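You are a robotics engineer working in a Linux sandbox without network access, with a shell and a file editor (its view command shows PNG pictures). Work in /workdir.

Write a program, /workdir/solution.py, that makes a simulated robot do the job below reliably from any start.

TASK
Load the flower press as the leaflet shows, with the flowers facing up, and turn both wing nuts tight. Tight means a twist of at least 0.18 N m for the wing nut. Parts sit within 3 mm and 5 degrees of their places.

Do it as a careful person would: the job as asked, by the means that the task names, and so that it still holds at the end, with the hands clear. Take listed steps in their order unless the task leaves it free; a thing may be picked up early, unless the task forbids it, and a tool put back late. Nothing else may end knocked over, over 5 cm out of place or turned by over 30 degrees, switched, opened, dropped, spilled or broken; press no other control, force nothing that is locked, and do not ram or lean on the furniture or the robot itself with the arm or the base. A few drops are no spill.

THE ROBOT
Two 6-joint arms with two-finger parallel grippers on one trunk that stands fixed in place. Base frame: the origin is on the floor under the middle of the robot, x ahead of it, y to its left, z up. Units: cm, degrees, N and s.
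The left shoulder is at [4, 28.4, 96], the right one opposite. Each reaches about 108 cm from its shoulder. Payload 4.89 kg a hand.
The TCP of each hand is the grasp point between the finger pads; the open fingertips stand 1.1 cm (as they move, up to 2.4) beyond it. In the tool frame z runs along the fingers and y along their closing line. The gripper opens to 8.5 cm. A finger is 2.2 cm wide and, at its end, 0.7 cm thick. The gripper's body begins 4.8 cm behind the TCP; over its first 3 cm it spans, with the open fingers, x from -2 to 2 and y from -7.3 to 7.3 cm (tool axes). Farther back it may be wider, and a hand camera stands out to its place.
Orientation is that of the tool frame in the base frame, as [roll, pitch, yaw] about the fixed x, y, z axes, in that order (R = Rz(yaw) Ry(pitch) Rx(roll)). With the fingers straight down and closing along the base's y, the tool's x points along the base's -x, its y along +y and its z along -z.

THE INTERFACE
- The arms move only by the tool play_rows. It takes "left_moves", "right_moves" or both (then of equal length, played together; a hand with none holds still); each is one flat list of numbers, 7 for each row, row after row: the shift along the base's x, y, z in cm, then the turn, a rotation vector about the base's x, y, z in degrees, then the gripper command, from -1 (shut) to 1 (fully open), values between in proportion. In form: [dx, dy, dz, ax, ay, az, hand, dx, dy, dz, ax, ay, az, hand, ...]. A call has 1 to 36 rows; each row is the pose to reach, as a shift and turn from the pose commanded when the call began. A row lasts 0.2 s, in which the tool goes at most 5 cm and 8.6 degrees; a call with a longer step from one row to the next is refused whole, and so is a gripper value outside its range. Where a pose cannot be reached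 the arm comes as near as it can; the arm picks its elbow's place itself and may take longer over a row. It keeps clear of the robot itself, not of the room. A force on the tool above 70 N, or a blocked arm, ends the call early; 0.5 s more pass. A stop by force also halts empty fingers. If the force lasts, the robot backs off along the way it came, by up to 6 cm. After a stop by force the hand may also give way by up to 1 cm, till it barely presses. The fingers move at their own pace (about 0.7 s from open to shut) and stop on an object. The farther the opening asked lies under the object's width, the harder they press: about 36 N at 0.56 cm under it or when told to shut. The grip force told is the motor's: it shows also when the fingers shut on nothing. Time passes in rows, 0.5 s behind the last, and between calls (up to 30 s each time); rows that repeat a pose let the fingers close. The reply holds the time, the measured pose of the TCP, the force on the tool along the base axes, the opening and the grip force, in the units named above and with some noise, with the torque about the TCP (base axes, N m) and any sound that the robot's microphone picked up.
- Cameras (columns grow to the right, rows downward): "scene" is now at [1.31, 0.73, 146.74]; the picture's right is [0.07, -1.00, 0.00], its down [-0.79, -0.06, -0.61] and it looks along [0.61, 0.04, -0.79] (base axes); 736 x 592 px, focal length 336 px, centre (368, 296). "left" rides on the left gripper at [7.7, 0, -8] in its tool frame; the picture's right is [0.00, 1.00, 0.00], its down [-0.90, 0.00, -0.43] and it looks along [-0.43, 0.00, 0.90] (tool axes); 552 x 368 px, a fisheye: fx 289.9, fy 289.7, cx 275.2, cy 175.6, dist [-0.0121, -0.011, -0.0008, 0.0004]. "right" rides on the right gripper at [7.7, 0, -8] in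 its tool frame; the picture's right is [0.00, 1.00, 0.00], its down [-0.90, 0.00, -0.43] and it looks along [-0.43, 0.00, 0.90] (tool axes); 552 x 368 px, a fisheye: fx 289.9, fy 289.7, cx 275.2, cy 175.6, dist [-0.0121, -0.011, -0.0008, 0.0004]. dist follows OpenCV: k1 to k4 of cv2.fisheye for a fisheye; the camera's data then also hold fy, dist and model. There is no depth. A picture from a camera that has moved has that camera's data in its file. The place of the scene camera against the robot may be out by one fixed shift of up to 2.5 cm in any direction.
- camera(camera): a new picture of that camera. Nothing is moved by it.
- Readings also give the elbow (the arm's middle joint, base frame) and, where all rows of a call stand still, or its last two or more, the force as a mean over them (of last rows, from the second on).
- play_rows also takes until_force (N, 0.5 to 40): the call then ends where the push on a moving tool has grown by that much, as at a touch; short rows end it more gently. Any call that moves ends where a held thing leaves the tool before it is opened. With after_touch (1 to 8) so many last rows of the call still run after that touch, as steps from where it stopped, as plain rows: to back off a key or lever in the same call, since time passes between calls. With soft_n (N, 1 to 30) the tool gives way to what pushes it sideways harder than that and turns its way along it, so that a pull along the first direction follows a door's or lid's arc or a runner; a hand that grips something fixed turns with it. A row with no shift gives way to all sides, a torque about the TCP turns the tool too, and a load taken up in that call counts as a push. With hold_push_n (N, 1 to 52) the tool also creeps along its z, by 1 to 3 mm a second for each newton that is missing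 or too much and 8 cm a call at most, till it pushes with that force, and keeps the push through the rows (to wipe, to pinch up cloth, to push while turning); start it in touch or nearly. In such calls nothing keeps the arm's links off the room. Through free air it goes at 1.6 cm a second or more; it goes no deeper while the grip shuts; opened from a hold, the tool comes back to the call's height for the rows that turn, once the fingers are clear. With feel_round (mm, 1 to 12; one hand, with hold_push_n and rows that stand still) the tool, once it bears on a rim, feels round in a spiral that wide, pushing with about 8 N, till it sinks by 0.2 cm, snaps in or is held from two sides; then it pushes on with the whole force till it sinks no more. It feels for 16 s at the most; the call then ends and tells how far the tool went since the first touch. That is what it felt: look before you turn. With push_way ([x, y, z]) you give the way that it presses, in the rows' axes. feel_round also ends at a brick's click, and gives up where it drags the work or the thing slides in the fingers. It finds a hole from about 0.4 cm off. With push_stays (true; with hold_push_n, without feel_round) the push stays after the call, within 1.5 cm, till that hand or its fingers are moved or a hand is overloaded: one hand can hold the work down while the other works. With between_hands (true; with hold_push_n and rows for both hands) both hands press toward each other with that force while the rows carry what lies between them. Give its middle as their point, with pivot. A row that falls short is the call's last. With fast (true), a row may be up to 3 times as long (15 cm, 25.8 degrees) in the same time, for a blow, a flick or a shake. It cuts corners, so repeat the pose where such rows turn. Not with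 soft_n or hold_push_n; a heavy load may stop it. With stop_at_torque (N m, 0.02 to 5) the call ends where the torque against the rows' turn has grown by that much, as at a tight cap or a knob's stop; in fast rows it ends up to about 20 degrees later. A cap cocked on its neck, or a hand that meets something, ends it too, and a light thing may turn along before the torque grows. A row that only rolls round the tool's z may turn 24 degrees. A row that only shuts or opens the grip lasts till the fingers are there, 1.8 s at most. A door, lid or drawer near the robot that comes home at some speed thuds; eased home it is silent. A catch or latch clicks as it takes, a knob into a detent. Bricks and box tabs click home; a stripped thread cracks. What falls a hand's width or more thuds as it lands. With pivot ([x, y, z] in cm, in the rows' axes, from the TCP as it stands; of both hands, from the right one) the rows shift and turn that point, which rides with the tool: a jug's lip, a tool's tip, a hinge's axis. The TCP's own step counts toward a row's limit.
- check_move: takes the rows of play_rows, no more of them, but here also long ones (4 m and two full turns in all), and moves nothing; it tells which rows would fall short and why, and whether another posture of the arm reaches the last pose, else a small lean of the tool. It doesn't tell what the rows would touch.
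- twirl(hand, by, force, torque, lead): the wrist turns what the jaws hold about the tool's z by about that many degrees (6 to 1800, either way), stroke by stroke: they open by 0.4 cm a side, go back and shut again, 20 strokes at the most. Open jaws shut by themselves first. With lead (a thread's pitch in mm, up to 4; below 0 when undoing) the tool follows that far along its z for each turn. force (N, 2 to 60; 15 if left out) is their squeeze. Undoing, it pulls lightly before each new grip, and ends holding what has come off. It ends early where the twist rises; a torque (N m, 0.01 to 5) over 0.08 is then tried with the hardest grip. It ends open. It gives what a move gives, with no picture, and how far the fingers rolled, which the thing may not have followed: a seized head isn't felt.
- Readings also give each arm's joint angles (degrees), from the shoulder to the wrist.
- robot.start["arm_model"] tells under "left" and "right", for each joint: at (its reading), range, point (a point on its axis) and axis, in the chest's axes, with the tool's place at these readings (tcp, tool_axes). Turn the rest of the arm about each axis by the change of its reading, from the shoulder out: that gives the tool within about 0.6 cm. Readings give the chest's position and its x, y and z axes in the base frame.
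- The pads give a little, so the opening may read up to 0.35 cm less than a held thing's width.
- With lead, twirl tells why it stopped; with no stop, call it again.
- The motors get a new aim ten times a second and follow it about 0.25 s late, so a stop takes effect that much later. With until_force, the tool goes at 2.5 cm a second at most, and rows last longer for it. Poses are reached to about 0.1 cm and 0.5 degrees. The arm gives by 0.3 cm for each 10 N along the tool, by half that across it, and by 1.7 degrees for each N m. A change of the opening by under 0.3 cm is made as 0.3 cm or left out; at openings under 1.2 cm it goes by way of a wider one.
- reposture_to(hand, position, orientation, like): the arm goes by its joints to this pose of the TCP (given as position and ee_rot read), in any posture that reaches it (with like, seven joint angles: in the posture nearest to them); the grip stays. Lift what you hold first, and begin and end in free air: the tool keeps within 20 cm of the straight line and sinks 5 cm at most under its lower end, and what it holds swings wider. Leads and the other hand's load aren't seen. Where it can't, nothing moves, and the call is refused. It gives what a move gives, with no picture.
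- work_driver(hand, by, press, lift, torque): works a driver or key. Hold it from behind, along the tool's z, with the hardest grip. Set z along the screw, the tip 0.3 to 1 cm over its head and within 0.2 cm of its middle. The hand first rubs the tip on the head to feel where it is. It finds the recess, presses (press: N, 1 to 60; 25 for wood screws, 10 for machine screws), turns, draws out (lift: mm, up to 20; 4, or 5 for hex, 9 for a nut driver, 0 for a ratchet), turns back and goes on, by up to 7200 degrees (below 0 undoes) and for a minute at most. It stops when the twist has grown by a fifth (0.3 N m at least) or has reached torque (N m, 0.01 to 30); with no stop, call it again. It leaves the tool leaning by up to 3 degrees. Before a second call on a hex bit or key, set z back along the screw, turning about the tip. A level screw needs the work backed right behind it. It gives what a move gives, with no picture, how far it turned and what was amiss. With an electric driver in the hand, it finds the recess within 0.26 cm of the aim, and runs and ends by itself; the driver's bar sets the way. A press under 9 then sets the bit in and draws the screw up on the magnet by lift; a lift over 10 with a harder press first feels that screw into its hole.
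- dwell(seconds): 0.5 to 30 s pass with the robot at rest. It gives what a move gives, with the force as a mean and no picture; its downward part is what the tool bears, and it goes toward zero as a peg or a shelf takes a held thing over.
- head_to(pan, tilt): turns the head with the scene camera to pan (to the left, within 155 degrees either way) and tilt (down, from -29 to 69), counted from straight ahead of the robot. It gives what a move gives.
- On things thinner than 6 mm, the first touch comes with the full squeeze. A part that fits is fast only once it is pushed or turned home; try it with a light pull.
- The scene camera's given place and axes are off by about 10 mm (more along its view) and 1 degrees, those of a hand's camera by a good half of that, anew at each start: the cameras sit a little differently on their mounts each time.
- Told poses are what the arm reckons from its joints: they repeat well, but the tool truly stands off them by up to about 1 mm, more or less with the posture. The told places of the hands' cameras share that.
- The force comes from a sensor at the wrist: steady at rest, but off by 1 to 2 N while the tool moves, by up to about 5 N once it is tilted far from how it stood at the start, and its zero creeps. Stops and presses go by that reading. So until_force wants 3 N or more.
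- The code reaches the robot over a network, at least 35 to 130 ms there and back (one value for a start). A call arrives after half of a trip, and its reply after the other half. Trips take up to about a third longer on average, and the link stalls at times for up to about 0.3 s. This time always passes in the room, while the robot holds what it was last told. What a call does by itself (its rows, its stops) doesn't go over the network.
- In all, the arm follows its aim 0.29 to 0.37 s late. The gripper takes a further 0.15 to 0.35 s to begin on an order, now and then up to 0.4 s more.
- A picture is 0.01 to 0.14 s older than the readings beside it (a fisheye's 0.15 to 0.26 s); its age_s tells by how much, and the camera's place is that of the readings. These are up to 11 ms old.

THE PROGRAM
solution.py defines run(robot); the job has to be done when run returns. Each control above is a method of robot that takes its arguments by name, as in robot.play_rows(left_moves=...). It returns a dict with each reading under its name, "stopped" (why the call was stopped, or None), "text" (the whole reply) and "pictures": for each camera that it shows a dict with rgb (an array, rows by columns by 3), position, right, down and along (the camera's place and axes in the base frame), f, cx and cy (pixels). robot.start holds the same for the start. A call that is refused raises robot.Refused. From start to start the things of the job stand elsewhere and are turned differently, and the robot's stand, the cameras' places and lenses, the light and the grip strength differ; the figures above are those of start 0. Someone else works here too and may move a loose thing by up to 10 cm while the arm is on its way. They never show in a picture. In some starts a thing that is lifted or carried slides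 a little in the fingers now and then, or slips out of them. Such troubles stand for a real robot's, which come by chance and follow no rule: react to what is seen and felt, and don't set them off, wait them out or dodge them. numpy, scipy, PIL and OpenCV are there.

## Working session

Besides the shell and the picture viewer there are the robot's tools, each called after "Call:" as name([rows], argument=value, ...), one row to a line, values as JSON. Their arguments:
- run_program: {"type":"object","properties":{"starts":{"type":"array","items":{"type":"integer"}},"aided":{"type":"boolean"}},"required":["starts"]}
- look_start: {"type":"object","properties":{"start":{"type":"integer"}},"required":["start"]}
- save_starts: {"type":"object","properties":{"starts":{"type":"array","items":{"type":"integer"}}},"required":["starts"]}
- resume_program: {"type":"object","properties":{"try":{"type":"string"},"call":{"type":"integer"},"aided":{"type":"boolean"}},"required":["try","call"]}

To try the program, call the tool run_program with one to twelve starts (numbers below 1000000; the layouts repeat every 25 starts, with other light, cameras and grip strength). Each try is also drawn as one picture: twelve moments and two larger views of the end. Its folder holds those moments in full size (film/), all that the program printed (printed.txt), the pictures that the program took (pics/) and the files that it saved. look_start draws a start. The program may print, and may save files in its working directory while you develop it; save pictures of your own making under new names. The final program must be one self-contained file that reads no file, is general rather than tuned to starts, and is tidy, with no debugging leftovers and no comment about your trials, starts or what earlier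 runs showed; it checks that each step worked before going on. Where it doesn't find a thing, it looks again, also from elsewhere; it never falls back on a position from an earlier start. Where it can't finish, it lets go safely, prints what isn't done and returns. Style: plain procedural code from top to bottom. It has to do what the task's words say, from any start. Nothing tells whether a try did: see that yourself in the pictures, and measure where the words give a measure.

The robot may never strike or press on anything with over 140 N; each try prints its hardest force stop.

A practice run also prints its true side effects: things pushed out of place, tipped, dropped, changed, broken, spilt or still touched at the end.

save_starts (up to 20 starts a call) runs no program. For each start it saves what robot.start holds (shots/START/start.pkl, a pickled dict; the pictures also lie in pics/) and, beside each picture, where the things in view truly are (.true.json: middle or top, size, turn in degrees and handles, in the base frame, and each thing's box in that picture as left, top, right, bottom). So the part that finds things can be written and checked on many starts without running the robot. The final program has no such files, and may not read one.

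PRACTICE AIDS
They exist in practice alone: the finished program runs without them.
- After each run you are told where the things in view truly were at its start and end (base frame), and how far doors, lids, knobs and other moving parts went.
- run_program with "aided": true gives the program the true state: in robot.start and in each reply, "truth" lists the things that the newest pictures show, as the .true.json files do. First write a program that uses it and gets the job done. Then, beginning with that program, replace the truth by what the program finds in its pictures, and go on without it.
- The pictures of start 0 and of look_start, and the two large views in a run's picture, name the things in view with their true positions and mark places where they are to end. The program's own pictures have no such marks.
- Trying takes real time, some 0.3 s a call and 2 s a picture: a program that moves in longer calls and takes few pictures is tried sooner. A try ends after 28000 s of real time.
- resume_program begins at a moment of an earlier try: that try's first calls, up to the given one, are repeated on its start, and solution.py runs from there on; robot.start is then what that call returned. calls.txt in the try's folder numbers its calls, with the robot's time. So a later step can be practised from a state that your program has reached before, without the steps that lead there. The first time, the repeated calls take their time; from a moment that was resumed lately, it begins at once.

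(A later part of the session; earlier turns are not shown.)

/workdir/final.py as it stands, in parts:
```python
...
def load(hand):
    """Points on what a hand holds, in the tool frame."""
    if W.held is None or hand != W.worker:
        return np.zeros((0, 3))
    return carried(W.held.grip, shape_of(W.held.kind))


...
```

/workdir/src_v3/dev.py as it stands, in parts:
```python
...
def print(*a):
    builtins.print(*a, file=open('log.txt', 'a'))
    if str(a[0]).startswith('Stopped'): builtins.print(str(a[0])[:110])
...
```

Call:
run_program(starts=[0,25,8,33,9,34], aided=true)

```text
start 0: the program crashed; ended at 44 s after 20 calls; force stops 1, the hardest at 70 N; side effects: fp washer0 is still touched; picture: runs/039_start0/film.png
truly, at the start (base frame, cm): press base middle [68.2, 9.6, 78.2], turned -107.0 degrees; pink flower blotter middle [43.4, 20.1, 76.2], turned -45.0 degrees; plain blotter middle [49.3, 26.0, 76.2], turned -45.0 degrees; blue flower blotter middle [86.8, -11.4, 76.2], turned -45.0 degrees; plain blotter middle [37.5, 14.1, 76.2], turned -45.0 degrees; yellow flower blotter middle [55.3, 32.0, 76.3], turned -45.0 degrees; plain blotter middle [92.8, -5.5, 76.3], turned -45.0 degrees; press plate middle [80.9, -17.4, 76.6], turned -45.0 degrees; washer middle [72.5, -20.1, 75.9], turned -45.0 degrees; washer middle [78.1, -25.8, 75.9], turned -45.0 degrees; wing nut middle [56.2, 2.5, 75.9], turned -45.0 degrees; wing nut middle [63.3, -4.6, 75.9], turned -45.0 degrees; flower pressing board middle [65.1, 4.3, 75.1], turned -45.0 degrees; grey silicone mat middle [72.9, 8.9, 74.1], turned -135.0 degrees; stencil wallet middle [77.4, 49.9, 90.7], turned -135.0 degrees; cling film box middle [67.8, 60.0,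 93.2], turned -135.0 degrees
truly, at the end (base frame, cm): press base middle [68.2, 9.6, 78.2], turned -107.0 degrees; pink flower blotter middle [43.4, 20.1, 76.2], turned -45.0 degrees; plain blotter middle [49.3, 26.0, 76.2], turned -45.0 degrees; blue flower blotter middle [86.8, -11.4, 76.2], turned -45.0 degrees; plain blotter middle [37.5, 14.1, 76.2], turned -45.0 degrees; yellow flower blotter middle [55.3, 32.0, 76.3], turned -45.0 degrees; plain blotter middle [92.8, -5.5, 76.3], turned -45.0 degrees; press plate middle [80.9, -17.4, 76.6], turned -45.0 degrees; washer middle [66.6, -14.2, 75.1], turned -41.0 degrees; washer middle [78.1, -25.8, 75.9], turned -45.0 degrees; wing nut middle [56.2, 2.5, 75.9], turned -45.0 degrees; wing nut middle [63.3, -4.6, 75.9], turned -45.0 degrees; flower pressing board middle [65.1, 4.3, 75.1], turned -45.0 degrees; grey silicone mat middle [72.9, 8.9, 74.1], turned -135.0 degrees; cling film box middle [67.8, 60.0, 93.2], turned -135.0 degrees; transfer tape roll middle [70.3, 72.1, 90.7], turned -135.0 degrees
Traceback (most recent call last):
  File "solution.py", line 1923, in run
    try: _run(Spy(robot))
         ~~~~^^^^^^^^^^^^
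  File "solution.py", line 1942, in _run
    set_down(h,level(spot,yaw_of(w.pose))); look(h); t=now('washer',spot); w.pose=level((*t['centre'][:2],75),t['yaw']); pick(w,-45)
                                                                                                                         ~~~~^^^^^^^
  File "solution.py", line 1939, in pick
    w.pose=w.pose@twist(Z*yaw); take(h,w,w.pose@washer_grip(tilt),3.0,2.05)
                                ~~~~^^^^^^^^^^^^^^^^^^^^^^^^^^^^^^^^^^^^^^^
  File "solution.py", line 1880, in g
    try: r = f(*a, **k)
             ~^^^^^^^^^
  File "solution.py", line 1058, in take
    set_opening(hand, max(0.0, width - 0.8))
    ~~~~~~~~~~~^^^^^^^^^^^^^^^^^^^^^^^^^^^^^
  File "solution.py", line 369, in set_opening
    play(hand, [W.aim[hand]], width, rest=3)
    ~~~~^^^^^^^^^^^^^^^^^^^^^^^^^^^^^^^^^^^^
  File "solution.py", line 356, in play
    raise Trouble(stopped or f"the {hand} arm fell short")
<run_path>.Trouble: stopped in row 4 (right hand): the force on the tool passed its limit at 70 N (the readings are from after the stop); the commanded pose is now the measured one

start 25: the program crashed; ended at 90 s after 43 calls; force stops 0; side effects: none; picture: runs/039_start25/film.png
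truly, at the start (base frame, cm): press base middle [68.2, 9.6, 78.2], turned -107.0 degrees; pink flower blotter middle [43.4, 20.1, 76.2], turned -45.0 degrees; plain blotter middle [49.3, 26.0, 76.2], turned -45.0 degrees; blue flower blotter middle [86.8, -11.4, 76.2], turned -45.0 degrees; plain blotter middle [37.5, 14.1, 76.2], turned -45.0 degrees; yellow flower blotter middle [55.3, 32.0, 76.3], turned -45.0 degrees; plain blotter middle [92.8, -5.5, 76.3], turned -45.0 degrees; press plate middle [80.9, -17.4, 76.6], turned -45.0 degrees; washer middle [72.5, -20.1, 75.9], turned -45.0 degrees; washer middle [78.1, -25.8, 75.9], turned -45.0 degrees; wing nut middle [56.2, 2.5, 75.9], turned -45.0 degrees; wing nut middle [63.3, -4.6, 75.9], turned -45.0 degrees; flower pressing board middle [65.1, 4.3, 75.1], turned -45.0 degrees; grey silicone mat middle [72.9, 8.9, 74.1], turned -135.0 degrees; stencil wallet middle [77.4, 49.9, 90.7], turned -135.0 degrees; flower press leaflet middle [91.5, 19.4, 87.4], turned -45.0 degrees
truly, at the end (base frame, cm): press base middle [68.2, 8.9, 78.2], turned -107.0 degrees; pink flower blotter middle [43.4, 20.1, 76.2], turned -45.0 degrees; plain blotter middle [49.3, 26.0, 76.2], turned -45.0 degrees; blue flower blotter middle [86.8, -11.4, 76.2], turned -45.0 degrees; plain blotter middle [37.5, 14.1, 76.2], turned -45.0 degrees; yellow flower blotter middle [55.3, 32.0, 76.3], turned -45.0 degrees; plain blotter middle [92.8, -5.5, 76.3], turned -45.0 degrees; press plate middle [80.9, -17.4, 76.6], turned -45.0 degrees; washer middle [69.4, 0.5, 76.9], turned -176.0 degrees; washer middle [78.1, -25.8, 75.9], turned -45.0 degrees; wing nut middle [56.2, 2.5, 75.9], turned -45.0 degrees; wing nut middle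 [63.3, -4.6, 75.9], turned -45.0 degrees; flower pressing board middle [65.1, 4.2, 75.1], turned -45.0 degrees; grey silicone mat middle [72.9, 8.9, 74.1], turned -135.0 degrees; flower press leaflet middle [91.5, 19.4, 87.4], turned -45.0 degrees; cling film box middle [67.8, 60.0, 93.2], turned -135.0 degrees
Traceback (most recent call last):
  File "solution.py", line 1923, in run
    try: _run(Spy(robot))
         ~~~~^^^^^^^^^^^^
  File "solution.py", line 1947, in _run
    travel(h,shift(Z*1.5)@over); settle(h,over); check_grip(look(h)); over=level(bolt(side,BOLT_TOP+.4)+off,yaw)@inv(W.held.grip); settle(h,over); z0=measured(h)[2,3]; p0=place(measured(h))
                                                 ~~~~~~~~~~^^^^^^^^^
  File "solution.py", line 1896, in check_grip
    g = W.held.grip; _cg(v); r = W.held.grip
                     ~~~^^^
  File "solution.py", line 1180, in check_grip
    raise Trouble(f"the {thing.kind} has slipped out")
<run_path>.Trouble: the washer has slipped out

start 8: the program crashed; ended at 266 s after 107 calls; force stops 0; side effects: none; picture: runs/039_start8/film.png
truly, at the start (base frame, cm): press base middle [72.1, 4.2, 78.2], turned -45.0 degrees; pink flower blotter middle [46.9, 16.6, 76.2], turned -45.0 degrees; plain blotter middle [52.9, 22.5, 76.2], turned -45.0 degrees; blue flower blotter middle [90.4, -15.0, 76.2], turned -45.0 degrees; plain blotter middle [41.0, 10.6, 76.2], turned -45.0 degrees; yellow flower blotter middle [58.8, 28.4, 76.3], turned -45.0 degrees; plain blotter middle [96.3, -9.0, 76.3], turned -45.0 degrees; press plate middle [84.4, -20.9, 76.6], turned -45.0 degrees; washer middle [76.0, -23.7, 75.9], turned -45.0 degrees; washer middle [81.7, -29.3, 75.9], turned -45.0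 degrees; wing nut middle [66.5, -5.3, 75.7], turned 27.0 degrees; wing nut middle [63.7, 1.2, 75.8], turned -106.0 degrees; stencil wallet middle [81.0, 46.4, 90.7], turned -135.0 degrees; flower pressing board middle [68.6, 0.7, 75.1], turned -45.0 degrees; grey silicone mat middle [76.4, 5.4, 74.1], turned -135.0 degrees; cling film box middle [71.3, 56.5, 93.2], turned -135.0 degrees
truly, at the end (base frame, cm): press base middle [72.2, 3.9, 78.2], turned -46.0 degrees; pink flower blotter middle [47.0, 16.6, 76.2], turned -45.0 degrees; plain blotter middle [52.9, 22.5, 76.2], turned -45.0 degrees; blue flower blotter middle [90.4, -15.0, 76.2], turned -45.0 degrees; plain blotter middle [41.0, 10.6, 76.2], turned -45.0 degrees; yellow flower blotter middle [58.8, 28.4, 76.3], turned -45.0 degrees; plain blotter middle [96.3, -9.0, 76.3], turned -45.0 degrees; press plate middle [84.4, -20.9, 76.6], turned -45.0 degrees; washer middle [77.7, -1.8, 76.9], turned -38.0 degrees; washer middle [81.7, -29.3, 75.9], turned -45.0 degrees; wing nut middle [66.3, -5.4, 75.7], turned 27.0 degrees; wing nut middle [63.6, 1.0, 75.7], turned -106.0 degrees; grey silicone mat middle [76.4, 5.4, 74.1], turned -135.0 degrees; flower pressing board middle [68.6, 0.7, 75.1], turned -45.0 degrees; flower press leaflet middle [95.1, 15.9, 87.4], turned -45.0 degrees; olive craft mat middle [89.3, 31.7, 74.0], turned -135.0 degrees
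Traceback (most recent call last):
  File "solution.py", line 1923, in run
    try: _run(Spy(robot))
         ~~~~^^^^^^^^^^^^
  File "solution.py", line 1947, in _run
    travel(h,shift(Z*1.5)@over); settle(h,over); check_grip(look(h)); over=level(bolt(side,BOLT_TOP+.4)+off,yaw)@inv(W.held.grip); settle(h,over); z0=measured(h)[2,3]; p0=place(measured(h))
                                                 ~~~~~~~~~~^^^^^^^^^
  File "solution.py", line 1896, in check_grip
    g = W.held.grip; _cg(v); r = W.held.grip
                     ~~~^^^
  File "solution.py", line 1180, in check_grip
    raise Trouble(f"the {thing.kind} has slipped out")
<run_path>.Trouble: the washer has slipped out

start 33: the program ran to its end; ended at 328 s after 123 calls; force stops 0; side effects: fp washer0 is still touched; picture: runs/039_start33/film.png
truly, at the start (base frame, cm): press base middle [72.1, 4.2, 78.2], turned -45.0 degrees; pink flower blotter middle [46.9, 16.6, 76.2], turned -45.0 degrees; plain blotter middle [52.9, 22.5, 76.2], turned -45.0 degrees; blue flower blotter middle [90.4, -15.0, 76.2], turned -45.0 degrees; plain blotter middle [41.0, 10.6, 76.2], turned -45.0 degrees; yellow flower blotter middle [58.8, 28.4, 76.3], turned -45.0 degrees; plain blotter middle [96.3, -9.0, 76.3], turned -45.0 degrees; press plate middle [84.4, -20.9, 76.6], turned -45.0 degrees; washer middle [76.0, -23.7, 75.9], turned -45.0 degrees; washer middle [81.7, -29.3, 75.9], turned -45.0 degrees; wing nut middle [66.5, -5.3, 75.7], turned 27.0 degrees; wing nut middle [63.7, 1.2, 75.8], turned -106.0 degrees; stencil wallet middle [81.0, 46.4, 90.7], turned -135.0 degrees; cling film box middle [71.3, 56.5, 93.2], turned -135.0 degrees; baking paper roll middle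 [75.7, 53.8, 88.8], turned -135.0 degrees; flower pressing board middle [68.6, 0.7, 75.1], turned -45.0 degrees
truly, at the end (base frame, cm): press base middle [72.1, 4.4, 78.2], turned -47.0 degrees; pink flower blotter middle [47.0, 16.6, 76.2], turned -45.0 degrees; plain blotter middle [52.9, 22.5, 76.2], turned -45.0 degrees; blue flower blotter middle [90.4, -15.0, 76.2], turned -45.0 degrees; plain blotter middle [41.0, 10.6, 76.2], turned -45.0 degrees; yellow flower blotter middle [58.8, 28.4, 76.3], turned -45.0 degrees; plain blotter middle [96.3, -9.0, 76.3], turned -45.0 degrees; press plate middle [84.4, -20.9, 76.6], turned -45.0 degrees; washer middle [77.6, -1.4, 82.5], turned 97.0 degrees; washer middle [81.7, -29.3, 75.9], turned -45.0 degrees; wing nut middle [66.3, -5.4, 75.7], turned 27.0 degrees; wing nut middle [63.6, 1.0, 75.7], turned -106.0 degrees; grey silicone mat middle [76.4, 5.4, 74.1], turned -135.0 degrees; flower pressing board middle [68.6, 0.7, 75.1], turned -45.0 degrees; flower press leaflet middle [95.1, 15.9, 87.4], turned -45.0 degrees; olive craft mat middle [89.3, 31.7, 74.0], turned -135.0 degrees

start 9: the program crashed; ended at 48 s after 21 calls; force stops 0; side effects: fp washer0 is still touched; picture: runs/039_start9/film.png
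truly, at the start (base frame, cm): press base middle [59.7, -27.0, 78.2], turned -32.0 degrees; pink flower blotter middle [49.9, -6.5, 76.2], turned -90.0 degrees; plain blotter middle [58.3, -6.5, 76.2], turned -90.0 degrees; blue flower blotter middle [58.3, -59.5, 76.2], turned -90.0 degrees; plain blotter middle [41.5, -6.5, 76.2], turned -90.0 degrees; yellow flower blotter middle [66.7, -6.5, 76.3], turned -90.0 degrees; plain blotter middle [66.7, -59.5, 76.3], turned -90.0 degrees; press plate middle [49.9, -59.5, 76.6], turned -90.0 degrees; washer middle [42.0, -55.5, 75.9], turned -90.0 degrees; washer middle [42.0, -63.5, 75.9], turned -90.0 degrees; wing nut middle [45.7, -26.4, 75.7], turned -108.0 degrees; wing nut middle [48.1, -40.5, 75.7], turned -27.0 degrees; flower pressing board middle [54.0, -33.0, 75.1], turned -90.0 degrees; grey silicone mat middle [62.8, -35.3, 74.1], turned 180.0 degrees; stencil wallet middle [95.0, -9.5, 90.7], turned 180.0 degrees; cling film box middle [95.4, 4.5, 93.2], turned 180.0 degrees
truly, at the end (base frame, cm): press base middle [59.7, -27.0, 78.2], turned -32.0 degrees; pink flower blotter middle [49.9, -6.5, 76.2], turned -90.0 degrees; plain blotter middle [58.3, -6.5, 76.2], turned -90.0 degrees; blue flower blotter middle [58.3, -59.5, 76.2], turned -90.0 degrees; plain blotter middle [41.5, -6.5, 76.2], turned -90.0 degrees; yellow flower blotter middle [66.7, -6.5, 76.3], turned -90.0 degrees; plain blotter middle [66.7, -59.5, 76.3], turned -90.0 degrees; press plate middle [49.9, -59.5, 76.6], turned -90.0 degrees; washer middle [42.0, -47.0, 75.1], turned -86.0 degrees; washer middle [42.0, -63.5, 75.9], turned -90.0 degrees; wing nut middle [45.6, -26.7, 75.7], turned -108.0 degrees; wing nut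 middle [47.9, -40.3, 75.7], turned -27.0 degrees; flower pressing board middle [54.0, -33.0, 75.1], turned -90.0 degrees; grey silicone mat middle [62.8, -35.3, 74.1], turned 180.0 degrees; large blue mat middle [45.5, -86.0, 74.0], turned 174.0 degrees; flower press leaflet middle [83.5, -41.0, 87.4], turned -90.0 degrees
Traceback (most recent call last):
  File "solution.py", line 1923, in run
    try: _run(Spy(robot))
         ~~~~^^^^^^^^^^^^
  File "solution.py", line 1942, in _run
    set_down(h,level(spot,yaw_of(w.pose))); look(h); t=now('washer',spot); w.pose=level((*t['centre'][:2],75),t['yaw']); pick(w,-45)
                                                                                                                         ~~~~^^^^^^^
  File "solution.py", line 1939, in pick
    w.pose=w.pose@twist(Z*yaw); take(h,w,w.pose@washer_grip(tilt),3.0,2.05)
                                ~~~~^^^^^^^^^^^^^^^^^^^^^^^^^^^^^^^^^^^^^^^
  File "solution.py", line 1880, in g
    try: r = f(*a, **k)
             ~^^^^^^^^^
  File "solution.py", line 1060, in take
    raise Trouble(f"the fingers did not get hold of the {thing.kind}")
<run_path>.Trouble: the fingers did not get hold of the washer

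start 34: the program crashed; ended at 70 s after 32 calls; force stops 0; side effects: none; picture: runs/039_start34/film.png
truly, at the start (base frame, cm): press base middle [59.7, -27.0, 78.2], turned -32.0 degrees; pink flower blotter middle [49.9, -6.5, 76.2], turned -90.0 degrees; plain blotter middle [58.3, -6.5, 76.2], turned -90.0 degrees; blue flower blotter middle [58.3, -59.5, 76.2], turned -90.0 degrees; plain blotter middle [41.5, -6.5, 76.2], turned -90.0 degrees; yellow flower blotter middle [66.7, -6.5, 76.3], turned -90.0 degrees; plain blotter middle [66.7, -59.5, 76.3], turned -90.0 degrees; press plate middle [49.9, -59.5, 76.6], turned -90.0 degrees; washer middle [42.0, -55.5, 75.9], turned -90.0 degrees; washer middle [42.0, -63.5, 75.9], turned -90.0 degrees; wing nut middle [45.7, -26.4, 75.7], turned -108.0 degrees; wing nut middle [48.1, -40.4, 75.7], turned -26.0 degrees; flower pressing board middle [54.0, -33.0, 75.1], turned -90.0 degrees; large blue mat middle [45.5, -86.0, 74.0], turned 174.0 degrees; grey silicone mat middle [62.8, -35.2, 74.1], turned 180.0 degrees; stencil wallet middle [95.0, -9.5, 90.7], turned -180.0 degrees
truly, at the end (base frame, cm): press base middle [59.6, -27.2, 78.2], turned -33.0 degrees; pink flower blotter middle [49.9, -6.5, 76.2], turned -90.0 degrees; plain blotter middle [58.3, -6.5, 76.2], turned -90.0 degrees; blue flower blotter middle [58.3, -59.5, 76.2], turned -90.0 degrees; plain blotter middle [41.5, -6.5, 76.2], turned -90.0 degrees; yellow flower blotter middle [66.7, -6.5, 76.3], turned -90.0 degrees; plain blotter middle [66.7, -59.5, 76.3], turned -90.0 degrees; press plate middle [49.9, -59.5, 76.6], turned -90.0 degrees; washer middle [66.3, -31.4, 77.0], turned -43.0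 degrees; washer middle [42.0, -63.5, 75.9], turned -90.0 degrees; wing nut middle [45.6, -26.6, 75.7], turned -108.0 degrees; wing nut middle [47.9, -40.3, 75.7], turned -27.0 degrees; grey silicone mat middle [62.8, -35.2, 74.1], turned -180.0 degrees; flower pressing board middle [54.0, -33.0, 75.1], turned -90.0 degrees; flower press leaflet middle [83.5, -41.0, 87.4], turned -90.0 degrees; olive craft mat middle [90.5, -25.7, 74.0], turned -180.0 degrees
Traceback (most recent call last):
  File "solution.py", line 1923, in run
    try: _run(Spy(robot))
         ~~~~^^^^^^^^^^^^
  File "solution.py", line 1947, in _run
    travel(h,shift(Z*1.5)@over); settle(h,over); check_grip(look(h)); over=level(bolt(side,BOLT_TOP+.4)+off,yaw)@inv(W.held.grip); settle(h,over); z0=measured(h)[2,3]; p0=place(measured(h))
                                                 ~~~~~~~~~~^^^^^^^^^
  File "solution.py", line 1896, in check_grip
    g = W.held.grip; _cg(v); r = W.held.grip
                     ~~~^^^
  File "solution.py", line 1180, in check_grip
    raise Trouble(f"the {thing.kind} has slipped out")
<run_path>.Trouble: the washer has slipped out
```

```bash
cd /workdir && for f in runs/039*/log.txt; do echo $f; grep 'RES\|STOP\|Stopped' $f | cut -d' ' -f3- | cut -c1-230; done; grep -h -A8 -m1 'feel\|felt' runs/039*/log.txt | head -20 | cut -c1-500
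```

```text
runs/039_start0/log.txt
STOP stopped in row 4 (right hand): the force on the tool passed its limit at 70 N (the readings are from after the stop); the commanded pose is now the measured one
runs/039_start25/log.txt
STOP stopped in row 2 (right hand): it sank and bears again, or is held from two sides; the commanded pose is now the measured one
RES flat True off 0.3 push 4 wide 5 touch True 0.10 sank 4.13 moved [-0.07, 0.43] 15s F[-0.1, 0.4, -1.1] w2.05 stopped in row 2 (right hand): it sank and bears again, or is held from two sides; the commanded pose is now the measur
STOP stopped in row 2 (right hand): the held thing left the tool; the commanded pose is now the measured one
RES flat True off 0.1 push 8 wide 3 touch True 0.48 sank 1.17 moved [-0.0, 0.09] 2s F[-0.3, 0.2, -1.0] w0.73 stopped in row 2 (right hand): the held thing left the tool; the commanded pose is now the measured one 76.9 180
runs/039_start33/log.txt
STOP stopped in row 2 (right hand): it sank and bears again, or is held from two sides; the commanded pose is now the measured one
RES flat False off 0.3 push 8 wide 3 touch True 0.46 sank 4.60 moved [0.05, -0.18] 10s F[2.6, 0.0, 1.9] w2.04 stopped in row 2 (right hand): it sank and bears again, or is held from two sides; the commanded pose is now the measure
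STOP stopped in row 2 (right hand): it sank and bears again, or is held from two sides; the commanded pose is now the measured one
RES flat False off 0.3 push 4 wide 5 touch True 0.39 sank 4.56 moved [-0.07, -0.2] 13s F[1.7, 0.1, 1.5] w2.04 stopped in row 2 (right hand): it sank and bears again, or is held from two sides; the commanded pose is now the measure
STOP stopped in row 2 (right hand): it sank and bears again, or is held from two sides; the commanded pose is now the measured one
RES flat False off 0.3 push 8 wide 3 touch True 0.44 sank 4.59 moved [-0.06, -0.37] 10s F[2.2, -0.3, 1.9] w2.04 stopped in row 2 (right hand): it sank and bears again, or is held from two sides; the commanded pose is now the measu
STOP stopped in row 2 (right hand): it sank and bears again, or is held from two sides; the commanded pose is now the measured one
RES flat False off 0.2 push 4 wide 5 touch True 0.45 sank 4.58 moved [-0.18, -0.25] 9s F[1.8, 0.3, 1.9] w2.04 stopped in row 2 (right hand): it sank and bears again, or is held from two sides; the commanded pose is now the measure
STOP stopped in row 2 (right hand): it sank and bears again, or is held from two sides; the commanded pose is now the measured one
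RES flat False off 0.2 push 4 wide 5 touch True 0.48 sank 4.59 moved [-0.04, 0.42] 12s F[1.5, -0.3, 1.5] w2.04 stopped in row 2 (right hand): it sank and bears again, or is held from two sides; the commanded pose is now the measur
STOP stopped in row 2 (right hand): it sank and bears again, or is held from two sides; the commanded pose is now the measured one
RES flat False off 0.3 push 4 wide 3 touch True 0.43 sank 4.55 moved [-0.1, 0.08] 13s F[1.1, -0.2, 1.7] w2.04 stopped in row 2 (right hand): it sank and bears again, or is held from two sides; the commanded pose is now the measure
RES flat False off 0.1 push 4 wide 5 touch False 0.98 80.9 2
STOP stopped in row 2 (right hand): it sank and bears again, or is held from two sides; the commanded pose is now the measured one
RES flat False off 0.3 push 8 wide 3 touch True 0.45 sank 4.56 moved [0.1, 0.2] 8s F[1.7, -0.5, 1.8] w2.04 stopped in row 2 (right hand): it sank and bears again, or is held from two sides; the commanded pose is now the measured o
STOP stopped in row 2 (right hand): it sank and bears again, or is held from two sides; the commanded pose is now the measured one
RES flat False off 0.3 push 8 wide 3 touch True 0.43 sank 4.54 moved [-0.06, 0.02] 8s F[1.6, -1.0, 2.0] w2.04 stopped in row 2 (right hand): it sank and bears again, or is held from two sides; the commanded pose is now the measure
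RES flat False off 0.1 push 4 wide 3 touch False 1.00 80.9 6
STOP stopped in row 2 (right hand): it sank and bears again, or is held from two sides; the commanded pose is now the measured one
RES flat False off 0.3 push 8 wide 5 touch True 0.14 sank 4.30 moved [0.21, -0.32] 12s F[1.9, 0.3, 1.5] w2.04 stopped in row 2 (right hand): it sank and bears again, or is held from two sides; the commanded pose is now the measure
STOP stopped in row 2 (right hand): it sank and bears again, or is held from two sides; the commanded pose is now the measured one
RES flat False off 0.2 push 4 wide 3 touch True 0.22 sank 4.34 moved [0.18, -0.18] 12s F[0.9, -1.0, 1.7] w2.04 stopped in row 2 (right hand): it sank and bears again, or is held from two sides; the commanded pose is now the measur
STOP stopped in row 2 (right hand): it sank and bears again, or is held from two sides; the commanded pose is now the measured one
RES flat False off 0.3 push 8 wide 5 touch True 0.17 sank 4.29 moved [0.11, -0.43] 9s F[2.4, -0.4, 2.0] w2.04 stopped in row 2 (right hand): it sank and bears again, or is held from two sides; the commanded pose is now the measure
STOP stopped in row 2 (right hand): it sank and bears again, or is held from two sides; the commanded pose is now the measured one
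RES flat False off 0.1 push 8 wide 3 touch True 0.14 sank 4.26 moved [0.08, -0.46] 10s F[1.8, -0.5, 2.6] w2.04 stopped in row 2 (right hand): it sank and bears again, or is held from two sides; the commanded pose is now the measur
runs/039_start34/log.txt
STOP stopped in row 2 (right hand): the held thing left the tool; the commanded pose is now the measured one
RES flat True off 0.3 push 8 wide 5 touch True 0.33 sank 1.87 moved [-0.01, 0.08] 7s F[0.7, -1.4, -1.5] w1.28 stopped in row 2 (right hand): the held thing left the tool; the commanded pose is now the measured one 77.0 0
runs/039_start8/log.txt
STOP stopped in row 2 (right hand): it sank and bears again, or is held from two sides; the commanded pose is now the measured one
RES flat True off 0.3 push 8 wide 3 touch True 0.35 sank 4.84 moved [-0.05, 0.2] 9s F[-1.0, -0.6, 0.2] w2.05 stopped in row 2 (right hand): it sank and bears again, or is held from two sides; the commanded pose is now the measured
STOP stopped in row 2 (right hand): it sank and bears again, or is held from two sides; the commanded pose is now the measured one
RES flat True off 0.1 push 8 wide 3 touch True 0.36 sank 4.83 moved [0.16, -0.05] 10s F[-1.0, -1.1, 1.0] w2.05 stopped in row 2 (right hand): it sank and bears again, or is held from two sides; the commanded pose is now the measur
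STOP stopped in row 2 (right hand): it sank and bears again, or is held from two sides; the commanded pose is now the measured one
RES flat True off 0.3 push 8 wide 3 touch True 0.39 sank 4.85 moved [0.01, -0.01] 8s F[-0.2, -0.2, 0.9] w2.05 stopped in row 2 (right hand): it sank and bears again, or is held from two sides; the commanded pose is now the measure
STOP stopped in row 2 (right hand): it sank and bears again, or is held from two sides; the commanded pose is now the measured one
RES flat True off 0.3 push 4 wide 3 touch True 0.37 sank 4.85 moved [-0.08, -0.13] 10s F[-0.3, -0.9, 0.3] w2.05 stopped in row 2 (right hand): it sank and bears again, or is held from two sides; the commanded pose is now the measu
STOP stopped in row 2 (right hand): it sank and bears again, or is held from two sides; the commanded pose is now the measured one
RES flat True off 0.2 push 8 wide 3 touch True 0.36 sank 4.86 moved [-0.22, -0.07] 9s F[-0.6, -0.1, -0.2] w2.05 stopped in row 2 (right hand): it sank and bears again, or is held from two sides; the commanded pose is now the measu
STOP stopped in row 2 (right hand): it sank and bears again, or is held from two sides; the commanded pose is now the measured one
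RES flat True off 0.1 push 4 wide 3 touch True 0.39 sank 4.83 moved [-0.11, 0.11] 8s F[-0.7, -0.5, 0.5] w2.05 stopped in row 2 (right hand): it sank and bears again, or is held from two sides; the commanded pose is now the measure
STOP stopped in row 2 (right hand): it sank and bears again, or is held from two sides; the commanded pose is now the measured one
RES flat True off 0.3 push 8 wide 3 touch True 0.33 sank 4.82 moved [-0.04, -0.14] 9s F[-0.3, -0.4, 1.2] w2.05 stopped in row 2 (right hand): it sank and bears again, or is held from two sides; the commanded pose is now the measur
STOP stopped in row 2 (right hand): it sank and bears again, or is held from two sides; the commanded pose is now the measured one
RES flat True off 0.3 push 4 wide 5 touch True 0.36 sank 4.82 moved [0.12, -0.15] 10s F[-0.2, -0.7, 0.2] w2.05 stopped in row 2 (right hand): it sank and bears again, or is held from two sides; the commanded pose is now the measur
RES flat True off 0.2 push 4 wide 3 touch False 0.98 80.8 0
STOP stopped in row 2 (right hand): it sank and bears again, or is held from two sides; the commanded pose is now the measured one
RES flat True off 0.2 push 4 wide 5 touch True 0.45 sank 1.31 moved [0.1, -0.2] 6s F[-1.6, -1.8, 1.1] w0.81 stopped in row 2 (right hand): it sank and bears again, or is held from two sides; the commanded pose is now the measured 
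runs/039_start9/log.txt
```

```bash
cd /workdir && tail -9 runs/039_start0/trace.txt | cut -c1-220; tail -9 runs/039_start9/trace.txt | cut -c1-220; python - <<'E'
import pickle
for d in ('039_start0','039_start9'):
    s=pickle.load(open(f'/workdir/runs/{d}/p001.pkl','rb')); print([(t['centre'],t['yaw'],t['tilt']) for t in s['truth'] if t['name']=='washer'])
E
```

```text
12 1.4s 26.8 set_down [('right_moves', 4)] [66.88, -14.33, 81.72] [-179.9, -35.0, 157.6] [0.7, 3.2, 1.1] [-0.39, -0.02, 0.25] 3.04 0.0 
13 1.2s None  [('camera', 'right')] None None None None None None 
14 5.5s 34.0 take [('right_moves', 31)] [66.14, -13.25, 80.21] [179.9, -45.1, -67.6] [2.4, -0.1, 0.6] [0.11, 0.31, -0.27] 3.04 0.0 
15 1.3s 35.4 take [('right_moves', 3)] [66.17, -13.28, 78.69] [179.9, -45.1, -67.6] [2.2, -0.1, 0.4] [0.08, 0.28, -0.25] 3.04 0.1 
16 5.0s 38.4 take [('right_moves', 14), ('until_force', 4)] [66.17, -13.23, 77.41] [179.9, -45.1, -67.6] [3.2, -0.8, 1.3] [0.18, 0.39, -0.32] 3.04 0.1 stopped in row 12 (right hand): the force on the tool change
17 5.2s 39.7 take [('right_moves', 3)] [66.15, -13.24, 77.41] [179.9, -45.1, -67.1] [2.9, -0.9, 0.4] [0.17, 0.35, -0.28] 3.04 0.1 
18 3.2s 41.1 take [('right_moves', 3)] [66.06, -13.25, 77.5] [-179.9, -44.6, -67.8] [1.9, -0.6, 0.7] [0.17, 0.26, -0.2] 3.04 0.0 
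19 1.1s 42.4 take [('right_moves', 3)] [66.16, -13.25, 77.49] [179.9, -45.1, -67.6] [2.1, -0.6, 0.6] [0.15, 0.27, -0.22] 3.04 0.0 
20 4.6s 44.3 take [('right_moves', 4)] [66.2, -13.17, 77.63] [-180.0, -45.3, -67.0] [1.9, -0.3, 2.3] [0.17, 0.23, -0.18] 1.27 0.0 stopped in row 4 (right hand): the force on the tool passed 
13 1.0s None  [('camera', 'right')] None None None None None None 
14 5.5s 35.9 take [('right_moves', 31)] [42.46, -46.13, 80.15] [180.0, -44.9, -112.5] [1.2, 0.5, 1.7] [0.17, 0.02, -0.12] 3.04 0.1 
15 1.3s 37.2 take [('right_moves', 3)] [42.45, -46.14, 78.68] [180.0, -44.9, -112.5] [1.5, 0.7, 2.3] [0.18, 0.04, -0.12] 3.0 0.2 
16 4.5s 40.1 take [('right_moves', 14), ('until_force', 4)] [42.5, -46.15, 77.41] [180.0, -44.9, -112.5] [1.2, 0.8, 3.2] [0.21, 0.02, -0.11] 3.0 0.1 stopped in row 11 (right hand): the force on the tool change
17 5.7s 41.5 take [('right_moves', 3)] [42.49, -46.15, 77.41] [180.0, -44.9, -112.5] [1.4, 0.5, 2.4] [0.22, 0.01, -0.11] 3.04 0.1 
18 3.5s 42.8 take [('right_moves', 3)] [42.39, -46.08, 77.5] [180.0, -44.9, -112.5] [1.8, 0.7, 1.9] [0.16, 0.08, -0.16] 3.04 0.0 
19 1.1s 44.2 take [('right_moves', 3)] [42.43, -46.25, 77.49] [180.0, -44.9, -112.5] [1.3, 0.9, 1.9] [0.14, 0.04, -0.11] 3.0 0.0 
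20 1.2s 45.6 take [('right_moves', 3)] [42.48, -46.12, 77.49] [-180.0, -45.4, -112.5] [1.4, 0.1, 1.8] [0.2, 0.03, -0.16] 3.04 0.2 
21 6.6s 47.7 take [('right_moves', 4)] [42.55, -46.11, 77.62] [-179.9, -45.5, -112.5] [2.4, 0.8, 4.9] [0.08, 0.01, -0.11] 1.06 0.1 
[([66.5, -14.1, 75.1], -45.0, 0), ([78.1, -25.8, 75.9], -45.0, 0)]
[([42.1, -47.0, 75.1], -90.0, 0), ([42.0, -63.5, 75.9], -90.0, 0)]
```

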